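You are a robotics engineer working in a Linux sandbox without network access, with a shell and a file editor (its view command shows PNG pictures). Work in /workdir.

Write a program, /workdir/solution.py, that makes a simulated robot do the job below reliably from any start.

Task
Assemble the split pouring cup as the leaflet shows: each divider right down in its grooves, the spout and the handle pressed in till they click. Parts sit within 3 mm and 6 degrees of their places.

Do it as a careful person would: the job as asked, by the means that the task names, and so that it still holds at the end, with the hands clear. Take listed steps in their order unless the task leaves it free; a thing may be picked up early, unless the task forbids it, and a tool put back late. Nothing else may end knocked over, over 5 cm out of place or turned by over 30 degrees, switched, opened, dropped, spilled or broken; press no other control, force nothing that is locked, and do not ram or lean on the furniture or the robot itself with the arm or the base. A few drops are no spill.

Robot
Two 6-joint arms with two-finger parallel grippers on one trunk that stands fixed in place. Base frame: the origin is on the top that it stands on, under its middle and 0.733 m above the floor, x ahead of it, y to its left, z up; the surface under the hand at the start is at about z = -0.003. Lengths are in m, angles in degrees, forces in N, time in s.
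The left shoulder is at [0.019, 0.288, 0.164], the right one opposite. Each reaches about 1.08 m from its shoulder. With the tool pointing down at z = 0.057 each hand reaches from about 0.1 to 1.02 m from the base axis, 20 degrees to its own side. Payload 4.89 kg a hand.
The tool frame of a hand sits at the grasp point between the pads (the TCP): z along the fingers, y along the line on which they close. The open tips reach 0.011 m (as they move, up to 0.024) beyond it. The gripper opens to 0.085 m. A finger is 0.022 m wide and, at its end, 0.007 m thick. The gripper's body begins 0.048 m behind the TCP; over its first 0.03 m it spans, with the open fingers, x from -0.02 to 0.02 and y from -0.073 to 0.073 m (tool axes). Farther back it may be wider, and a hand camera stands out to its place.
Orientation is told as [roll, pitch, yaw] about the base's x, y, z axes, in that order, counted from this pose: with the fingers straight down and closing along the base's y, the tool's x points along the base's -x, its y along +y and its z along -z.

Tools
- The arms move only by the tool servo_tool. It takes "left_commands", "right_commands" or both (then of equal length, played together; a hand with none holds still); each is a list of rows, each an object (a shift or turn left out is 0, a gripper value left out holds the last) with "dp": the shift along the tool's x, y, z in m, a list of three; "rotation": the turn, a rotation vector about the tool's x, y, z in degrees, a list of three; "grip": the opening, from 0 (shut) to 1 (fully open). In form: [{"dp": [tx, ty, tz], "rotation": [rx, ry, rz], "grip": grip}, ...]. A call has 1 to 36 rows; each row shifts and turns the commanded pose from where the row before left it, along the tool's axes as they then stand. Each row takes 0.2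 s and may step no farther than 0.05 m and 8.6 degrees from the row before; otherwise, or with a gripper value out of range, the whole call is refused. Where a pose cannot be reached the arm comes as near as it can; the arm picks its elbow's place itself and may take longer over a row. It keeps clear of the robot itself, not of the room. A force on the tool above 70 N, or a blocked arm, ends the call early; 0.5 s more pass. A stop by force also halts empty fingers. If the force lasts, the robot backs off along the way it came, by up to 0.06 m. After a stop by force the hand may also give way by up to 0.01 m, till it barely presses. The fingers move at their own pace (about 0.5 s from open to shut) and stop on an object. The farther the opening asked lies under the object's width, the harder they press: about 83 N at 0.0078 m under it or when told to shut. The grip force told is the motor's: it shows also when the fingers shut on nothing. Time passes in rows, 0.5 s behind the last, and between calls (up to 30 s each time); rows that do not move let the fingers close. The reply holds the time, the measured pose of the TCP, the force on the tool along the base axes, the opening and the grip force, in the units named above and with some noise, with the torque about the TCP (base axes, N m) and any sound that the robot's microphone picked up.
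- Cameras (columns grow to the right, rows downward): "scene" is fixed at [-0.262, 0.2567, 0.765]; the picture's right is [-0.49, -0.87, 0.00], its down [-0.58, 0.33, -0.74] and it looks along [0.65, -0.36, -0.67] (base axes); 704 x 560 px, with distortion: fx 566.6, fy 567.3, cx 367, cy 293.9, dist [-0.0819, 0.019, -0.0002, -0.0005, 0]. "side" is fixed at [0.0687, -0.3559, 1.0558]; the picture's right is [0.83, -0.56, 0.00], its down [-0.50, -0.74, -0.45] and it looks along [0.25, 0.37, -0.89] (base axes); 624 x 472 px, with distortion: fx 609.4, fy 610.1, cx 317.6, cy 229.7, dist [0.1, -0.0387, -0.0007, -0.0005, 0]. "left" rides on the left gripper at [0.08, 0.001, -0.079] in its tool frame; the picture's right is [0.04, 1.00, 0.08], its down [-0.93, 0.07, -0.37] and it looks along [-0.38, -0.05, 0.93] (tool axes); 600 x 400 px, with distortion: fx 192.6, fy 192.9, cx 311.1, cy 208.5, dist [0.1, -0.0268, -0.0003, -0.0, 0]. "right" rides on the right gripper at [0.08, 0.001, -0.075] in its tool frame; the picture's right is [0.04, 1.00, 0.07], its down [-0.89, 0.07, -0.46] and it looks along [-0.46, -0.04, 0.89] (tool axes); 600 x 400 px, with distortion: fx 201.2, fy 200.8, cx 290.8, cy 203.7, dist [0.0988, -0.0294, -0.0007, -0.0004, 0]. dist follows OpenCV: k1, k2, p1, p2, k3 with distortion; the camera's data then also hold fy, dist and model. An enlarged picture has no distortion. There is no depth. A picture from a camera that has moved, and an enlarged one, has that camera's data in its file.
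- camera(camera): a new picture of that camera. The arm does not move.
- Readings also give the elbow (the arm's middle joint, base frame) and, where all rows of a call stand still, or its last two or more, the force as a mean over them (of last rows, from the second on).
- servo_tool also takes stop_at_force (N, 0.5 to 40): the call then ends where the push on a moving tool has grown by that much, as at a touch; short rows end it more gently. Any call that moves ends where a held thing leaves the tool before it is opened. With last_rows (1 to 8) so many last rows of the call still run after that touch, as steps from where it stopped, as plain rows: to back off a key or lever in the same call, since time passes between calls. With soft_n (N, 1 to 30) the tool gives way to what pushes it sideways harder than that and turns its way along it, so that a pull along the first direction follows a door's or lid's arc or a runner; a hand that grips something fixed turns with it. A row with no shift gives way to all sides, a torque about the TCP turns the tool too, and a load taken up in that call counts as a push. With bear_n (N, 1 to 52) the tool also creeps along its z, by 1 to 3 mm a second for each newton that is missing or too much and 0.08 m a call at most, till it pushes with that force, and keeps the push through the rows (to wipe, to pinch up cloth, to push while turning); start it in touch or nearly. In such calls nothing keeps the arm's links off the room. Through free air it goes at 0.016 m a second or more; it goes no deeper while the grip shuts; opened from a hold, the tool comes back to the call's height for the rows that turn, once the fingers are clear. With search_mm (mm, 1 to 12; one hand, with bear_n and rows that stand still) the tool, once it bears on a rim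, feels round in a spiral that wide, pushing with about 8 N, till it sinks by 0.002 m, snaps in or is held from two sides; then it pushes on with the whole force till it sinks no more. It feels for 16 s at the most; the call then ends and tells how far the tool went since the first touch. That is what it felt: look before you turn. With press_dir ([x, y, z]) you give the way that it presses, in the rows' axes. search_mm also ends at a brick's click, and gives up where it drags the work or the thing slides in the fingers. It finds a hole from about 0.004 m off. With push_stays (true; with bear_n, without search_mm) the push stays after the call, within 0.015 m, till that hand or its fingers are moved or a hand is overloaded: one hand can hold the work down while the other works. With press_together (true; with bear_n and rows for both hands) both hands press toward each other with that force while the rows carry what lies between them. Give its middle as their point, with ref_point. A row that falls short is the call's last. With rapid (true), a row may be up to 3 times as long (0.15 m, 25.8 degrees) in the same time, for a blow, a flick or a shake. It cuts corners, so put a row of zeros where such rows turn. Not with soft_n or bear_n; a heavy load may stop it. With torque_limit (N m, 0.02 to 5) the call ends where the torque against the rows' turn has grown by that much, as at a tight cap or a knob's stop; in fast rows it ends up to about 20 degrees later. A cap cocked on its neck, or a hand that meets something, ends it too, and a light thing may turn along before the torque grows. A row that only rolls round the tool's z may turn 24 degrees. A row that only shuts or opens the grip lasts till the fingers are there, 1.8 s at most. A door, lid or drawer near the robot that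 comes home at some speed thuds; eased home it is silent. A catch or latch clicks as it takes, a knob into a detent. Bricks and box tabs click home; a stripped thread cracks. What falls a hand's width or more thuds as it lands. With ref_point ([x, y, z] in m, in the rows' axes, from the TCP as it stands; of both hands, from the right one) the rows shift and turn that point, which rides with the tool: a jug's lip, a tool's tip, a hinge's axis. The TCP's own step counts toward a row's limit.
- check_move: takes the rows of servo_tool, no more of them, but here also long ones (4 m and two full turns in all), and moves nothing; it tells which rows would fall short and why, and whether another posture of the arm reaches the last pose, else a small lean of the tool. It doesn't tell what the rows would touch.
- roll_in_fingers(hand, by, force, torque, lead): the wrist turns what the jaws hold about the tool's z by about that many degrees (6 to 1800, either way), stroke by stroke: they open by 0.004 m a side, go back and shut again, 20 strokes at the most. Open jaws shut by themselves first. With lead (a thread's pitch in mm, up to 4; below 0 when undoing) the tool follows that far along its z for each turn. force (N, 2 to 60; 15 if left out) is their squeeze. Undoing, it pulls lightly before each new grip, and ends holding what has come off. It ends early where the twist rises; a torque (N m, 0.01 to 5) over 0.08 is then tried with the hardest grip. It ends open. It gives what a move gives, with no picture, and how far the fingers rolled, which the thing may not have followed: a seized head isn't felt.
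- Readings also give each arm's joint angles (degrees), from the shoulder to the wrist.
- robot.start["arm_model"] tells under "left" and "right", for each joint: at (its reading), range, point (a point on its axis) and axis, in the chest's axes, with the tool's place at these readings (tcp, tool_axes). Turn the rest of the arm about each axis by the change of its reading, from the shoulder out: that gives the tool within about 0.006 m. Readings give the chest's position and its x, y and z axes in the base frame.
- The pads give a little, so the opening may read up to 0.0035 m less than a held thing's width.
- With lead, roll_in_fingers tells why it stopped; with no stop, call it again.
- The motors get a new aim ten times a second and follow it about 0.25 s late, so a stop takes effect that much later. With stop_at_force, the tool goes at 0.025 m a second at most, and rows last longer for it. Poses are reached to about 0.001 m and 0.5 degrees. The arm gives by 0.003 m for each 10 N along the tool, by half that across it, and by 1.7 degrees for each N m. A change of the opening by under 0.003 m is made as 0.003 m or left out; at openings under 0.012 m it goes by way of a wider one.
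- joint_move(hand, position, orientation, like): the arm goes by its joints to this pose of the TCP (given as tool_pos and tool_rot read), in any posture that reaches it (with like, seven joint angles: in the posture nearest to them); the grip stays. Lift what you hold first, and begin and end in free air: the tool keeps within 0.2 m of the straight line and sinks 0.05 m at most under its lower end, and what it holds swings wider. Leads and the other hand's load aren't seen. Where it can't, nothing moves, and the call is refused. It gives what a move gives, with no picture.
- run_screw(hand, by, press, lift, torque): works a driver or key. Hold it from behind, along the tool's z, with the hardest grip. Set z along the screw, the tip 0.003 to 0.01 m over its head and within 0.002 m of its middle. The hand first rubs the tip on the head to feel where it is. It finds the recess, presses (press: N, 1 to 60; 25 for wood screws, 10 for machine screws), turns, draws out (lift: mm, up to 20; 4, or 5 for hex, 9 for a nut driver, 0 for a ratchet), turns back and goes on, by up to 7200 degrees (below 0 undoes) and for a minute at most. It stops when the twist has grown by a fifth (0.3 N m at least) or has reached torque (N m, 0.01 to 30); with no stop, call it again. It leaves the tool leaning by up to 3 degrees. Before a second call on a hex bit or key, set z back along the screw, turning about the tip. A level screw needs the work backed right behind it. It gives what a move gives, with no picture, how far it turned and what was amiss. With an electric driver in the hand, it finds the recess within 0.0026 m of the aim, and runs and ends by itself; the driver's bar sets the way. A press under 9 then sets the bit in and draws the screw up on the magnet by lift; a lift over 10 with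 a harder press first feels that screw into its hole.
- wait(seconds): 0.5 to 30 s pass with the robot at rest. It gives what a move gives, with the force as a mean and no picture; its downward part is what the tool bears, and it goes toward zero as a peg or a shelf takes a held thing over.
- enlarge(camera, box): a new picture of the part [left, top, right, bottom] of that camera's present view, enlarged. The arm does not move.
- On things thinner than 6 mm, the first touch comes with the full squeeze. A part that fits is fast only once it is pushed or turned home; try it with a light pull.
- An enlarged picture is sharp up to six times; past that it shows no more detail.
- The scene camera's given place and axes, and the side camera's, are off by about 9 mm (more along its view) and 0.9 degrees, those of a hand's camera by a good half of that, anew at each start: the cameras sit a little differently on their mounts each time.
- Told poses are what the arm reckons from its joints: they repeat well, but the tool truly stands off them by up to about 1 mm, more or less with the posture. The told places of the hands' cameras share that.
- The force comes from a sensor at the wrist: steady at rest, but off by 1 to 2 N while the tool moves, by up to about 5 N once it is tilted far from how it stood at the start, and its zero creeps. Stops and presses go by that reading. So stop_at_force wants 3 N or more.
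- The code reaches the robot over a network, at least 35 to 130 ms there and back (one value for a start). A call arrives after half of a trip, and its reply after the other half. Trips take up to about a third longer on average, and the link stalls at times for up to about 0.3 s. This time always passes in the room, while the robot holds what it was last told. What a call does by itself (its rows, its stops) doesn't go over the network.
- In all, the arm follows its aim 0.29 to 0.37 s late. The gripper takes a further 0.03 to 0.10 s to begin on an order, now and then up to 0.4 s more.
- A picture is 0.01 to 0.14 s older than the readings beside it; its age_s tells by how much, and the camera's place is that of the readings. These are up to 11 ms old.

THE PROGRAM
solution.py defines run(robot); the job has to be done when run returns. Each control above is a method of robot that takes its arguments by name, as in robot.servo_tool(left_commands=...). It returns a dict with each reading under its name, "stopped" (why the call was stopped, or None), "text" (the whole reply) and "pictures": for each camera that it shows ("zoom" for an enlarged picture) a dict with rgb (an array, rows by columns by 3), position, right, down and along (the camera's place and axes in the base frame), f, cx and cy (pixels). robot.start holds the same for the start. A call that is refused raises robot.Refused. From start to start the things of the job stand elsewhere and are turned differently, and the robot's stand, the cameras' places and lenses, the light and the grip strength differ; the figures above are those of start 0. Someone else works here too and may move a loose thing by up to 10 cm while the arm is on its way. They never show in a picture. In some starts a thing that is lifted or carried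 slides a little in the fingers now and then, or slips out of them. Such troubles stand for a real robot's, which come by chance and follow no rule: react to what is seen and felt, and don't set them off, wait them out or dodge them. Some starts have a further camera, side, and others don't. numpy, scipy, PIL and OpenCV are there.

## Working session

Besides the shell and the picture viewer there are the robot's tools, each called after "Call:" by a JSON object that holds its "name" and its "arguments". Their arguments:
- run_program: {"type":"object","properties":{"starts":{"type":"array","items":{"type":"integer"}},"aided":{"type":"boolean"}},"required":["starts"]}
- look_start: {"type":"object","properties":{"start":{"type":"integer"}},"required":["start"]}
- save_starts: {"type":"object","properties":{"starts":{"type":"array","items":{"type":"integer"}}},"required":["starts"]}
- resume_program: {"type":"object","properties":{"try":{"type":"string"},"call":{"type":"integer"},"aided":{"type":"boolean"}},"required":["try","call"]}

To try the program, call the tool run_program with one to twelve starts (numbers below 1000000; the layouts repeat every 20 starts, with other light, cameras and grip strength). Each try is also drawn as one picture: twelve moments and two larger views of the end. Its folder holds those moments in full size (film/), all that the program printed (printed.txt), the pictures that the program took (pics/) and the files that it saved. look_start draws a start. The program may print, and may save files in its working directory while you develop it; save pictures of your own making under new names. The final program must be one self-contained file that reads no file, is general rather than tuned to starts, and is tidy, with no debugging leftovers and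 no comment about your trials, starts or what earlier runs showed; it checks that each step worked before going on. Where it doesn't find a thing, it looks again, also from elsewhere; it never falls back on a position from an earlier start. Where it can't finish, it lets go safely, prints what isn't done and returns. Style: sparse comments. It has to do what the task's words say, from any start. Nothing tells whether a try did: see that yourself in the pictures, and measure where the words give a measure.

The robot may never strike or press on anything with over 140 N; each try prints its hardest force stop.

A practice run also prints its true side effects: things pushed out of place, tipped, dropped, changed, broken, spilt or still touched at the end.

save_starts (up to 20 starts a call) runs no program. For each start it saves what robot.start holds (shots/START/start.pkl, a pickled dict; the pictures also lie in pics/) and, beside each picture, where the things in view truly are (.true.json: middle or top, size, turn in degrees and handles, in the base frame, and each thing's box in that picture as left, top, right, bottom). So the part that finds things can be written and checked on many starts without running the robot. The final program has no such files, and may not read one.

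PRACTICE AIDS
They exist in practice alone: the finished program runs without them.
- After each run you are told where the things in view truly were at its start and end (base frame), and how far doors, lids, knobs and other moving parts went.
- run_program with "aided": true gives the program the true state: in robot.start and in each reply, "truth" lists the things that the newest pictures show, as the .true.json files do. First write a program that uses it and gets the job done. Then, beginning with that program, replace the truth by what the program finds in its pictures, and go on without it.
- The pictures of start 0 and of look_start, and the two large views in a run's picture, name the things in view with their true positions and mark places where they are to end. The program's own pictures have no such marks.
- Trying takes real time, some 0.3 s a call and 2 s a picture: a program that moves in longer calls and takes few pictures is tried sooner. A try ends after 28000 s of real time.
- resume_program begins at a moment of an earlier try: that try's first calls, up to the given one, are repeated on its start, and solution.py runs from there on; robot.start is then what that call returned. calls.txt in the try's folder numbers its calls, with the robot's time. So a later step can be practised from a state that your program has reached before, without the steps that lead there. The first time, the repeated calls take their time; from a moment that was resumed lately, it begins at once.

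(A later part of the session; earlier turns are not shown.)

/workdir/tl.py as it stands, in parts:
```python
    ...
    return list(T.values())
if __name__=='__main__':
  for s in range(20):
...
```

View /workdir/v/scene0.png

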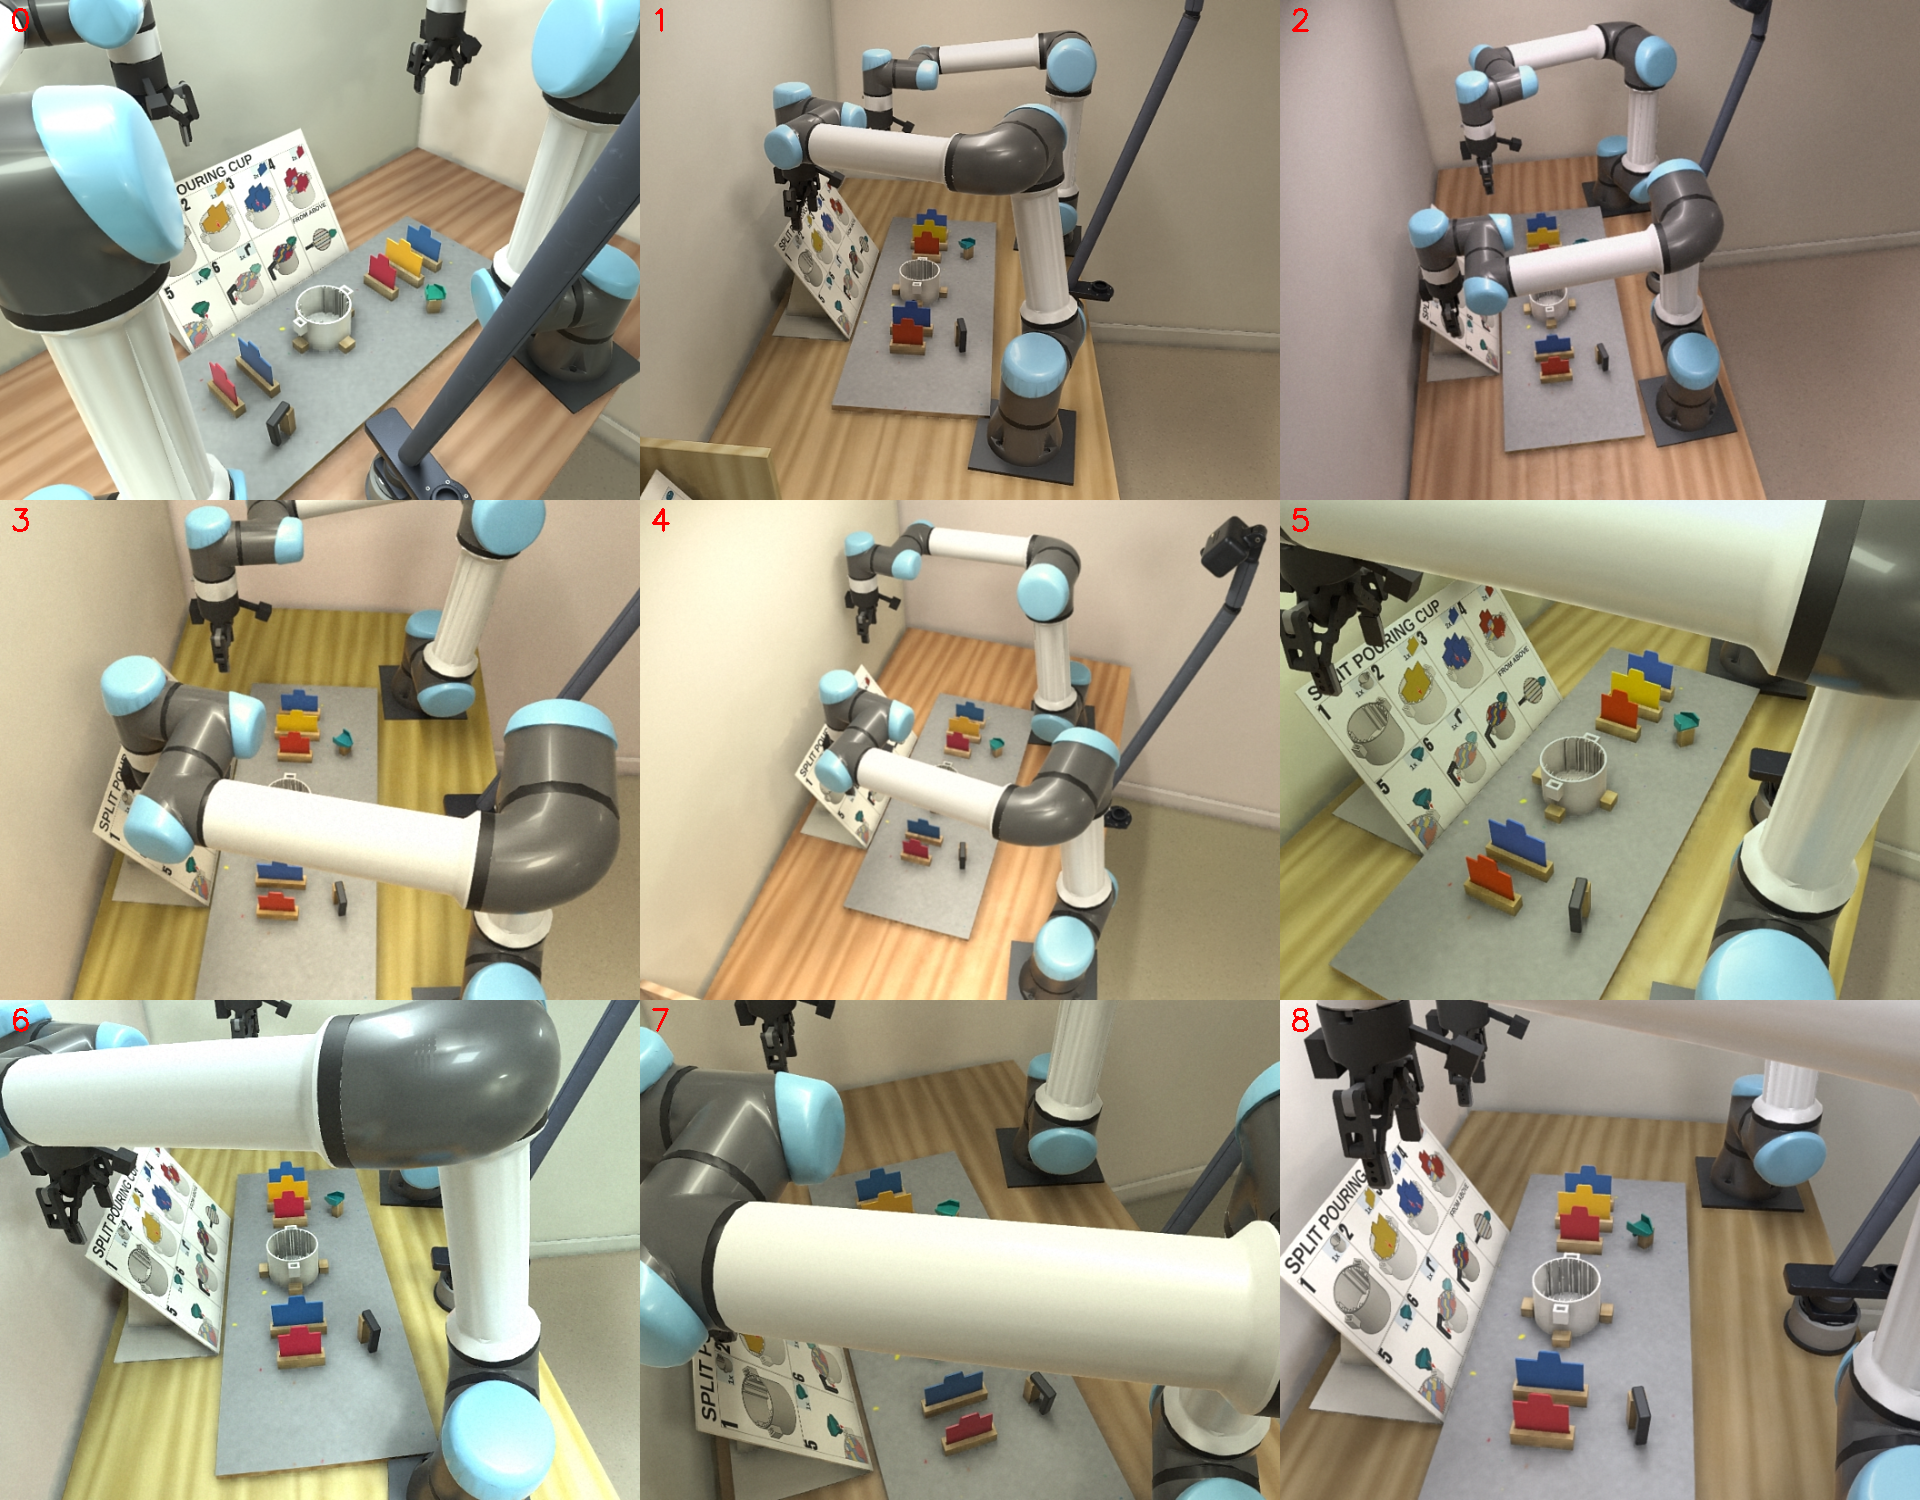

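View /workdir/v/side1.png

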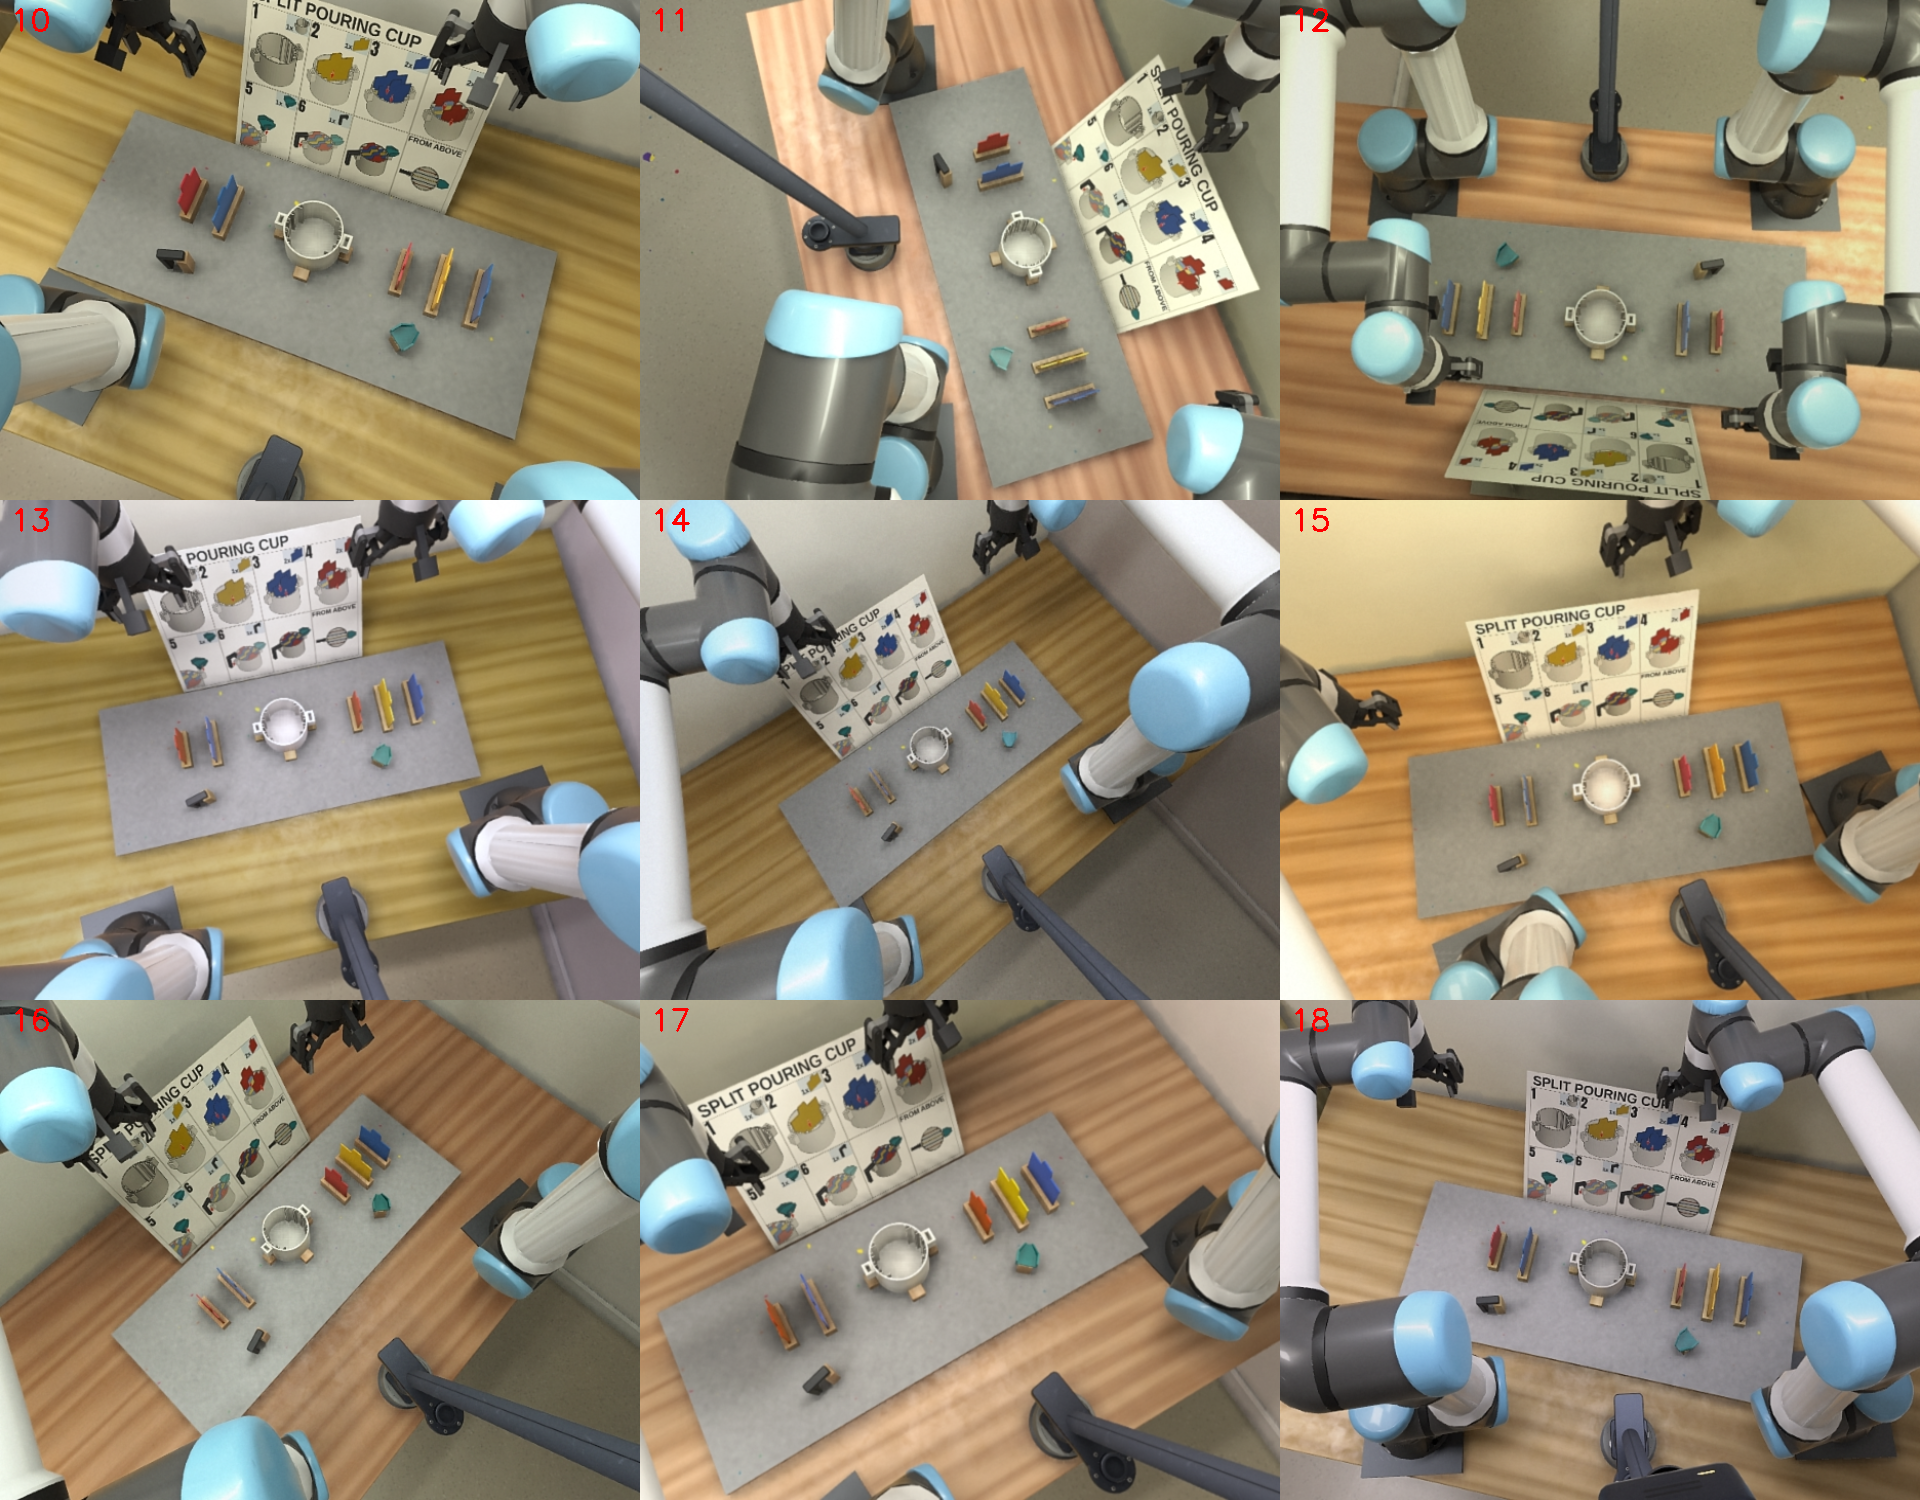

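```bash
cd /workdir && cat > base.py <<'E'
import numpy as np, cv2, pickle
from scipy.spatial.transform import Rotation as Rot
R0=np.diag([-1.,1,-1])
def rmat(rpy): return Rot.from_euler('xyz',rpy,degrees=True).as_matrix()@R0
def Rz(a): return Rot.from_euler('z',a,degrees=True).as_matrix()
def project(pic,P):
    P=np.asarray(P,float)-pic['position']
    z=P@pic['along']; x=P@pic['right']/z; y=P@pic['down']/z
    if pic.get('dist') is not None:
        k1,k2,p1,p2,k3=pic['dist']; r=x*x+y*y; g=1+r*(k1+r*(k2+r*k3))
        x,y=x*g+2*p1*x*y+p2*(r+2*x*x), y*g+p1*(r+2*y*y)+2*p2*x*y
    return np.stack([pic['cx']+pic['f']*x,pic['cy']+pic.get('fy',pic['f'])*y],-1)
class Bot:
    def __init__(s,robot):
        s.r=robot; s.last=robot.start; s.n=0
        s.cmd={h:s.pose(h) for h in('left','right')}
        s.saved=[]
    def pose(s,h): return np.array(s.last[h+'_tool_pos']),rmat(s.last[h+'_tool_rot'])
    def rows(s,h,p,R,step=0.04,ang=8):
        p0,Ra=s.cmd[h]; p=np.asarray(p,float)
        rv=Rot.from_matrix(Ra.T@R).as_rotvec(degrees=True)
        n=max(1,int(np.ceil(np.linalg.norm(p-p0)/step)),int(np.ceil(np.linalg.norm(rv)/ang)))
        out=[];Rc=Ra
        for i in range(n):
            out.append({'dp':(Rc.T@(p-p0)/n).tolist(),'rotation':(rv/n).tolist()})
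            Rc=Rc@Rot.from_rotvec(rv/n,degrees=True).as_matrix()
        s.cmd[h]=(p,R)
        return out
    def move(s,h,p,R=None,step=0.04,grip=None,**kw):
        s.cmd[h]=s.pose(h)
        if R is None: R=s.cmd[h][1]
        rows=s.rows(h,p,R,step)
        if grip is not None: rows[0]['grip']=grip
        s.last=s.r.servo_tool(**{h+'_commands':rows},**kw)
        q,Q=s.pose(h)
        print('move',h,np.round(p,4),'err',np.round((q-p)*1000,1),np.round(Rot.from_matrix(Q@R.T).as_rotvec(degrees=True),2),'F',s.last[h+'_force'],s.last['stopped'],s.last['time_s'],list(s.last['pictures']))
        return s.last
    def zoom(s,cam,P,half,name):
        pic=s.last['pictures'].get(cam) or s.r.camera(camera=cam)['pictures'][cam]
        u,v=project(pic,P); H,W=pic['rgb'].shape[:2]
        hx,hy=half if np.ndim(half) else (half,half)
        u=np.clip(u,hx,W-hx); v=np.clip(v,hy,H-hy)
        box=[int(u-hx),int(v-hy),int(u-hx)+2*hx,int(v-hy)+2*hy]
        r=s.r.enlarge(camera=cam,box=box)
        z=r['pictures']['zoom']
        print(name,box,z['rgb'].shape,z['f'],z['cx'],z['cy'],r['time_s'])
        pickle.dump(z,open(name+'.pkl','wb')); cv2.imwrite(name+'.png',z['rgb'][:,:,::-1])
        return z
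E
cat > ex1.py <<'E'
def run(robot):
    b=Bot(robot)
    T=robot.start['truth']
    print(T)
    T=T['things'] if isinstance(T,dict) else T
    g=lambda n:[t for t in T if t['name']==n]
    cup=g('split pouring cup')[0]; c=np.array(cup['centre']); yaw=cup['yaw']+180
    B=Rz(yaw)
    lf=np.array(g('split cup leaflet')[0]['centre'])
    b.zoom('side',lf,140,'leaf')
    for i,(dy,dz) in enumerate([(0.1,0.05),(-0.1,0.05),(0.1,-0.06),(-0.1,-0.06)]):
        b.zoom('side',lf+B@[dz*0.7,dy,dz],65,f'leaf{i}')
    top=c.copy(); top[2]=cup['foot_top_z'][1]
    b.zoom('side',top,50,'cupside'); b.zoom('scene',c,55,'cupscene')
    for n in('cup spout','cup handle'):
        b.zoom('scene',g(n)[0]['centre'],45,n[4:]+'scene')
    b.move('left',[0.36,0.1,0.35])
    b.move('left',top+[0,0,0.05],rmat([0,0,yaw]))
    print(b.last['text'])
    b.zoom('left',top,(150,100),'cup0')
    b.zoom('left',top+B@[0,0.055,0],45,'cup0L')
    b.zoom('left',top+B@[0,-0.055,0],45,'cup0R')
    b.move('left',top+B@[0.08,0,0.05],rmat([0,0,yaw]))
    b.zoom('left',top,(120,90),'cup1')
    b.zoom('left',top+B@[0,0.055,0],45,'cup1L')
    b.zoom('left',top+B@[0,-0.055,0],45,'cup1R')
    b.zoom('left',top+B@[0.04,0,0],(60,40),'cup1F')
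E
cat base.py ex1.py > solution.py
```

```text
(no output)
```

Call:
{"name": "run_program", "arguments": {"starts": [0], "aided": true}}

```text
start 0: the program crashed; ended at 0 s after 1 calls; force stops 0; side effects: none; picture: runs/002_start0/film.png
truly, at the start (base frame, m): wide divider middle [0.382, -0.267, 0.06], turned -75.0 degrees; medium divider middle [0.285, 0.105, 0.06], turned -75.0 degrees; medium divider middle [0.399, -0.331, 0.06], turned -75.0 degrees; narrow divider middle [0.365, -0.204, 0.06], turned -75.0 degrees; narrow divider middle [0.268, 0.169, 0.06], turned -75.0 degrees; cup spout middle [0.274, -0.264, 0.048], turned -115.0 degrees; cup handle middle [0.16, 0.119, 0.052], turned -150.0 degrees; split cup leaflet middle [0.549, 0.01, 0.129], turned -75.0 degrees; split pouring cup middle [0.325, -0.048, 0.049], turned -165.0 degrees
truly, at the end (base frame, m): wide divider middle [0.382, -0.267, 0.06], turned -75.0 degrees; medium divider middle [0.285, 0.105, 0.06], turned -75.0 degrees; medium divider middle [0.399, -0.331, 0.06], turned -75.0 degrees; narrow divider middle [0.365, -0.204, 0.06], turned -75.0 degrees; narrow divider middle [0.268, 0.169, 0.06], turned -75.0 degrees; cup spout middle [0.274, -0.264, 0.048], turned -115.0 degrees; cup handle middle [0.16, 0.119, 0.052], turned -150.0 degrees; split cup leaflet middle [0.549, 0.01, 0.129], turned -75.0 degrees; split pouring cup middle [0.325, -0.048, 0.049], turned -165.0 degrees
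[{'name': 'wide divider', 'centre': [0.382, -0.267, 0.06], 'size': [0.002, 0.093, 0.089], 'yaw': -75.0, 'tilt': 1, 'foot_top_z': [0.015, 0.105]}, {'name': 'medium divider', 'centre': [0.285, 0.105, 0.06], 'size': [0.002, 0.087, 0.089], 'yaw': -75.0, 'tilt': 1, 'foot_top_z': [0.015, 0.105]}, {'name': 'medium divider', 'centre': [0.399, -0.331, 0.06], 'size': [0.002, 0.087, 0.089], 'yaw': -75.0, 'tilt': 1, 'foot_top_z': [0.015, 0.105]}, {'name': 'narrow divider', 'centre': [0.365, -0.204, 0.06], 'size': [0.002, 0.067, 0.089], 'yaw': -75.0, 'tilt': 2, 'foot_top_z': [0.015, 0.105]}, {'name': 'narrow divider', 'centre': [0.268, 0.169, 0.06], 'size': [0.002, 0.067, 0.089], 'yaw': -75.0, 'tilt': 2, 'foot_top_z': [0.015, 0.105]}, {'name': 'cup spout', 'centre': [0.274, -0.264, 0.048], 'size': [0.038, 0.039, 0.036], 'yaw': -115.0, 'tilt': 1, 'foot_top_z': [0.03, 0.066]}, {'name': 'cup handle', 'centre': [0.16, 0.119, 0.052], 'size': [0.015, 0.045, 0.067], 'yaw': -150.0, 'tilt': 3, 'foot_top_z': [0.017, 0.086]}, {'name': 'split cup leaflet', 'centre': [0.549, 0.01, 0.129], 'size': [0.42, 0.193, 0.265], 'yaw': -75.0, 'tilt': 0, 'foot_top_z': [-0.003, 0.262]}, {'name': 'split pouring cup', 'centre': [0.325, -0.048, 0.049], 'size': [0.1, 0.13, 0.075], 'yaw': -165.0, 'tilt': 0, 'foot_top_z': [0.012, 0.087]}]
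Traceback (most recent call last):
  File "solution.py", line 58, in run
    b.zoom('side',lf,140,'leaf')
    ~~~~~~^^^^^^^^^^^^^^^^^^^^^^
  File "solution.py", line 46, in zoom
    print(name,box,z['rgb'].shape,z['f'],z['cx'],z['cy'],r['time_s'])
                                                         ~^^^^^^^^^^
KeyError: 'time_s'
```

```bash
cd /workdir && sed -i "s/,r\['time_s'\])/,list(r))/" base.py && sed -i "/^    print(T)/d" ex1.py && cat base.py ex1.py > solution.py
```

```text
(no output)
```

Call:
{"name": "run_program", "arguments": {"starts": [0], "aided": true}}

```text
start 0: the program ran to its end; ended at 8 s after 26 calls; force stops 0; side effects: none; picture: runs/003_start0/film.png
truly, at the start (base frame, m): wide divider middle [0.382, -0.267, 0.06], turned -75.0 degrees; medium divider middle [0.285, 0.105, 0.06], turned -75.0 degrees; medium divider middle [0.399, -0.331, 0.06], turned -75.0 degrees; narrow divider middle [0.365, -0.204, 0.06], turned -75.0 degrees; narrow divider middle [0.268, 0.169, 0.06], turned -75.0 degrees; cup spout middle [0.274, -0.264, 0.048], turned -115.0 degrees; cup handle middle [0.16, 0.119, 0.052], turned -150.0 degrees; split cup leaflet middle [0.549, 0.01, 0.129], turned -75.0 degrees; split pouring cup middle [0.325, -0.048, 0.049], turned -165.0 degrees
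truly, at the end (base frame, m): wide divider middle [0.382, -0.267, 0.06], turned -75.0 degrees; medium divider middle [0.285, 0.105, 0.06], turned -75.0 degrees; medium divider middle [0.399, -0.331, 0.06], turned -75.0 degrees; narrow divider middle [0.365, -0.204, 0.06], turned -75.0 degrees; narrow divider middle [0.268, 0.169, 0.06], turned -75.0 degrees; cup spout middle [0.274, -0.264, 0.048], turned -115.0 degrees; cup handle middle [0.16, 0.119, 0.052], turned -150.0 degrees; split pouring cup middle [0.325, -0.048, 0.049], turned -165.0 degrees; split cup leaflet middle [0.549, 0.01, 0.129], turned -75.0 degrees; split cup work board middle [0.297, -0.055, 0.035], turned -75.0 degrees
', '5.10 times; it has an f, cx and cy of its own', 'truth', 'pictures']
spoutscene [430, 276, 520, 366] (563, 704, 3) 3524.2 -323.9 111.7 ['stopped', 'text', '6.22 times; it has an f, cx and cy of its own', 'truth', 'pictures']
handlescene [262, 416, 352, 506] (563, 704, 3) 3450.1 721.9 -745.5 ['stopped', 'text', '6.09 times; it has an f, cx and cy of its own', 'truth', 'pictures']
move left [0.36 0.1  0.35] err [-0.1 -0.1  0.2] [ 0.  -0.1  0. ] F [0.4, -0.4, 0.4] None 3.1 []
move left [ 0.325 -0.048  0.137] err [-0.3  0.3  0. ] [ 0.04  0.22 -0.  ] F [0.4, 0.3, 0.5] None 5.2 []
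time_s: 5.2
left_tool_pos: [0.3247, -0.0477, 0.137]
left_tool_rot: [0.1, 0.2, 15.0]
left_force: [0.4, 0.3, 0.5]
left_wrist_torque: [-0.05, 0.06, 0.01]
left_gripper_width: 0.0853
left_grasp_force: 0.1
left_joint angles: [46.0, 11.5, 0.0, 109.4, 120.7, 89.9, 61.0]
left_elbow: [0.1141, 0.3541, 0.5812]
right_tool_pos: [0.5477, -0.4479, 0.3422]
right_tool_rot: [0.0, 0.0, 0.1]
right_force: [0.2, 0.2, -0.1]
right_wrist_torque: [-0.03, 0.04, -0.01]
right_gripper_width: 0.0853
right_grasp_force: 0.2
right_joint angles: [-19.2, -3.0, 0.0, 93.6, 90.6, 90.0, -19.3]
right_elbow: [0.0409, -0.4061, 0.5879]
left joints allow a turn about the tool's z of: [230.0, -110.0]
chest position: [-0.0001, -0.0001, 0.164]
chest axes: [[1.0, 0.0, 0.0], [0.0, 1.0, 0.0], [0.0, 0.0, 1.0]]
cup0 [168, 142, 468, 342] (396, 600, 3) 392.9 287.4 133.9 ['stopped', 'text', '2.04 times; it has an f, cx and cy of its own', 'truth', 'pictures']
cup0L [347, 203, 437, 293] (396, 600, 3) 864.3 -52.0 24.4 ['stopped', 'text', '4.49 times; it has an f, cx and cy of its own', 'truth', 'pictures']
cup0R [203, 192, 293, 282] (396, 600, 3) 858.4 574.0 73.2 ['stopped', 'text', '4.46 times; it has an f, cx and cy of its own', 'truth', 'pictures']
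move left [ 0.4023 -0.0273  0.137 ] err [-0.4  0.4  0.4] [-0.04 -0.22 -0.  ] F [0.0, -0.2, 0.3] None 7.3 []
cup1 [206, 39, 446, 219] (396, 600, 3) 446.9 268.3 371.4 ['stopped', 'text', '2.32 times; it has an f, cx and cy of its own', 'truth', 'pictures']
cup1L [377, 86, 467, 176] (396, 600, 3) 880.8 -183.7 536.5 ['stopped', 'text', '4.57 times; it has an f, cx and cy of its own', 'truth', 'pictures']
cup1R [192, 79, 282, 169] (396, 600, 3) 882.5 627.7 570.1 ['stopped', 'text', '4.58 times; it has an f, cx and cy of its own', 'truth', 'pictures']
cup1F [262, 152, 382, 232] (396, 600, 3) 960.5 247.0 278.7 ['stopped', 'text', '4.99 times; it has an f, cx and cy of its own', 'truth', 'pictures']
```

```bash
cd /workdir && ls runs/003_start0 runs/003_start0/pics; cat runs/003_start0/calls.txt | cut -c1-200; cat > mont.py <<'E'
import sys,cv2,numpy as np
def mont(ims,out,cols=2,labels=None,scale=1):
    ims=[cv2.imread(i) if isinstance(i,str) else i for i in ims]
    if scale!=1: ims=[cv2.resize(i,None,fx=scale,fy=scale,interpolation=cv2.INTER_AREA if scale<1 else cv2.INTER_CUBIC) for i in ims]
    H=max(i.shape[0] for i in ims);W=max(i.shape[1] for i in ims)
    rows=-(-len(ims)//cols)
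    o=np.zeros((rows*H,cols*W,3),np.uint8)
    for k,i in enumerate(ims):
        y,x=k//cols*H,k%cols*W
        o[y:y+i.shape[0],x:x+i.shape[1]]=i
        if labels: cv2.putText(o,labels[k],(x+4,y+16),0,0.5,(255,0,255),1)
    cv2.imwrite(out,o)
if __name__=='__main__':
    a=sys.argv[2].split(',')
    mont(sys.argv[3:],sys.argv[1],int(a[0]),[s.split('/')[-1][:-4] for s in sys.argv[3:]],float(a[1]) if len(a)>1 else 1)
E
R=runs/003_start0; python3 mont.py v/a.png 2 $R/leaf[0-3].png; python3 mont.py v/b.png 3 $R/cup0.png $R/cup0L.png $R/cup0R.png $R/cup1.png $R/cup1L.png $R/cup1R.png $R/cup1F.png;  python3 mont.py v/c.png 2 $R/cupside.png $R/cupscene.png $R/spoutscene.png $R/handlescene.png
```

```text
runs/003_start0:
calls.txt
cup0.pkl
cup0.png
cup0L.pkl
cup0L.png
cup0R.pkl
cup0R.png
cup1.pkl
cup1.png
cup1F.pkl
cup1F.png
cup1L.pkl
cup1L.png
cup1R.pkl
cup1R.png
cupscene.pkl
cupscene.png
cupside.pkl
cupside.png
film
film.png
handlescene.pkl
handlescene.png
leaf.pkl
leaf.png
leaf0.pkl
leaf0.png
leaf1.pkl
leaf1.png
leaf2.pkl
leaf2.png
leaf3.pkl
leaf3.png
pics
printed.txt
solution.py
spoutscene.pkl
spoutscene.png

runs/003_start0/pics:
000_left.json
000_left.png
000_right.json
000_right.png
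000_scene.json
000_scene.png
000_side.json
000_side.png
001_zoom.json
001_zoom.png
002_zoom.json
002_zoom.png
003_zoom.json
003_zoom.png
004_zoom.json
004_zoom.png
005_zoom.json
005_zoom.png
006_zoom.json
006_zoom.png
007_zoom.json
007_zoom.png
008_zoom.json
008_zoom.png
009_zoom.json
009_zoom.png
013_left.json
013_left.png
014_zoom.json
014_zoom.png
015_left.json
015_left.png
016_zoom.json
016_zoom.png
017_left.json
017_left.png
018_zoom.json
018_zoom.png
020_left.json
020_left.png
021_zoom.json
021_zoom.png
022_left.json
022_left.png
023_zoom.json
023_zoom.png
024_left.json
024_left.png
025_zoom.json
025_zoom.png
026_left.json
026_left.png
027_zoom.json
027_zoom.png
1 0.1 s enlarge
2 0.2 s enlarge
3 0.4 s enlarge
4 0.5 s enlarge
5 0.6 s enlarge
6 0.7 s enlarge
7 0.9 s enlarge
8 1.0 s enlarge
9 1.1 s enlarge
10 3.1 s servo_tool
11 5.2 s servo_tool
12 5.3 s camera
13 5.4 s enlarge
14 5.5 s camera
15 5.7 s enlarge
16 5.8 s camera
17 5.9 s enlarge
18 7.3 s servo_tool
19 7.4 s camera
20 7.6 s enlarge
21 7.7 s camera
22 7.8 s enlarge
23 7.9 s camera
24 8.1 s enlarge
25 8.2 s camera
26 8.3 s enlarge
```

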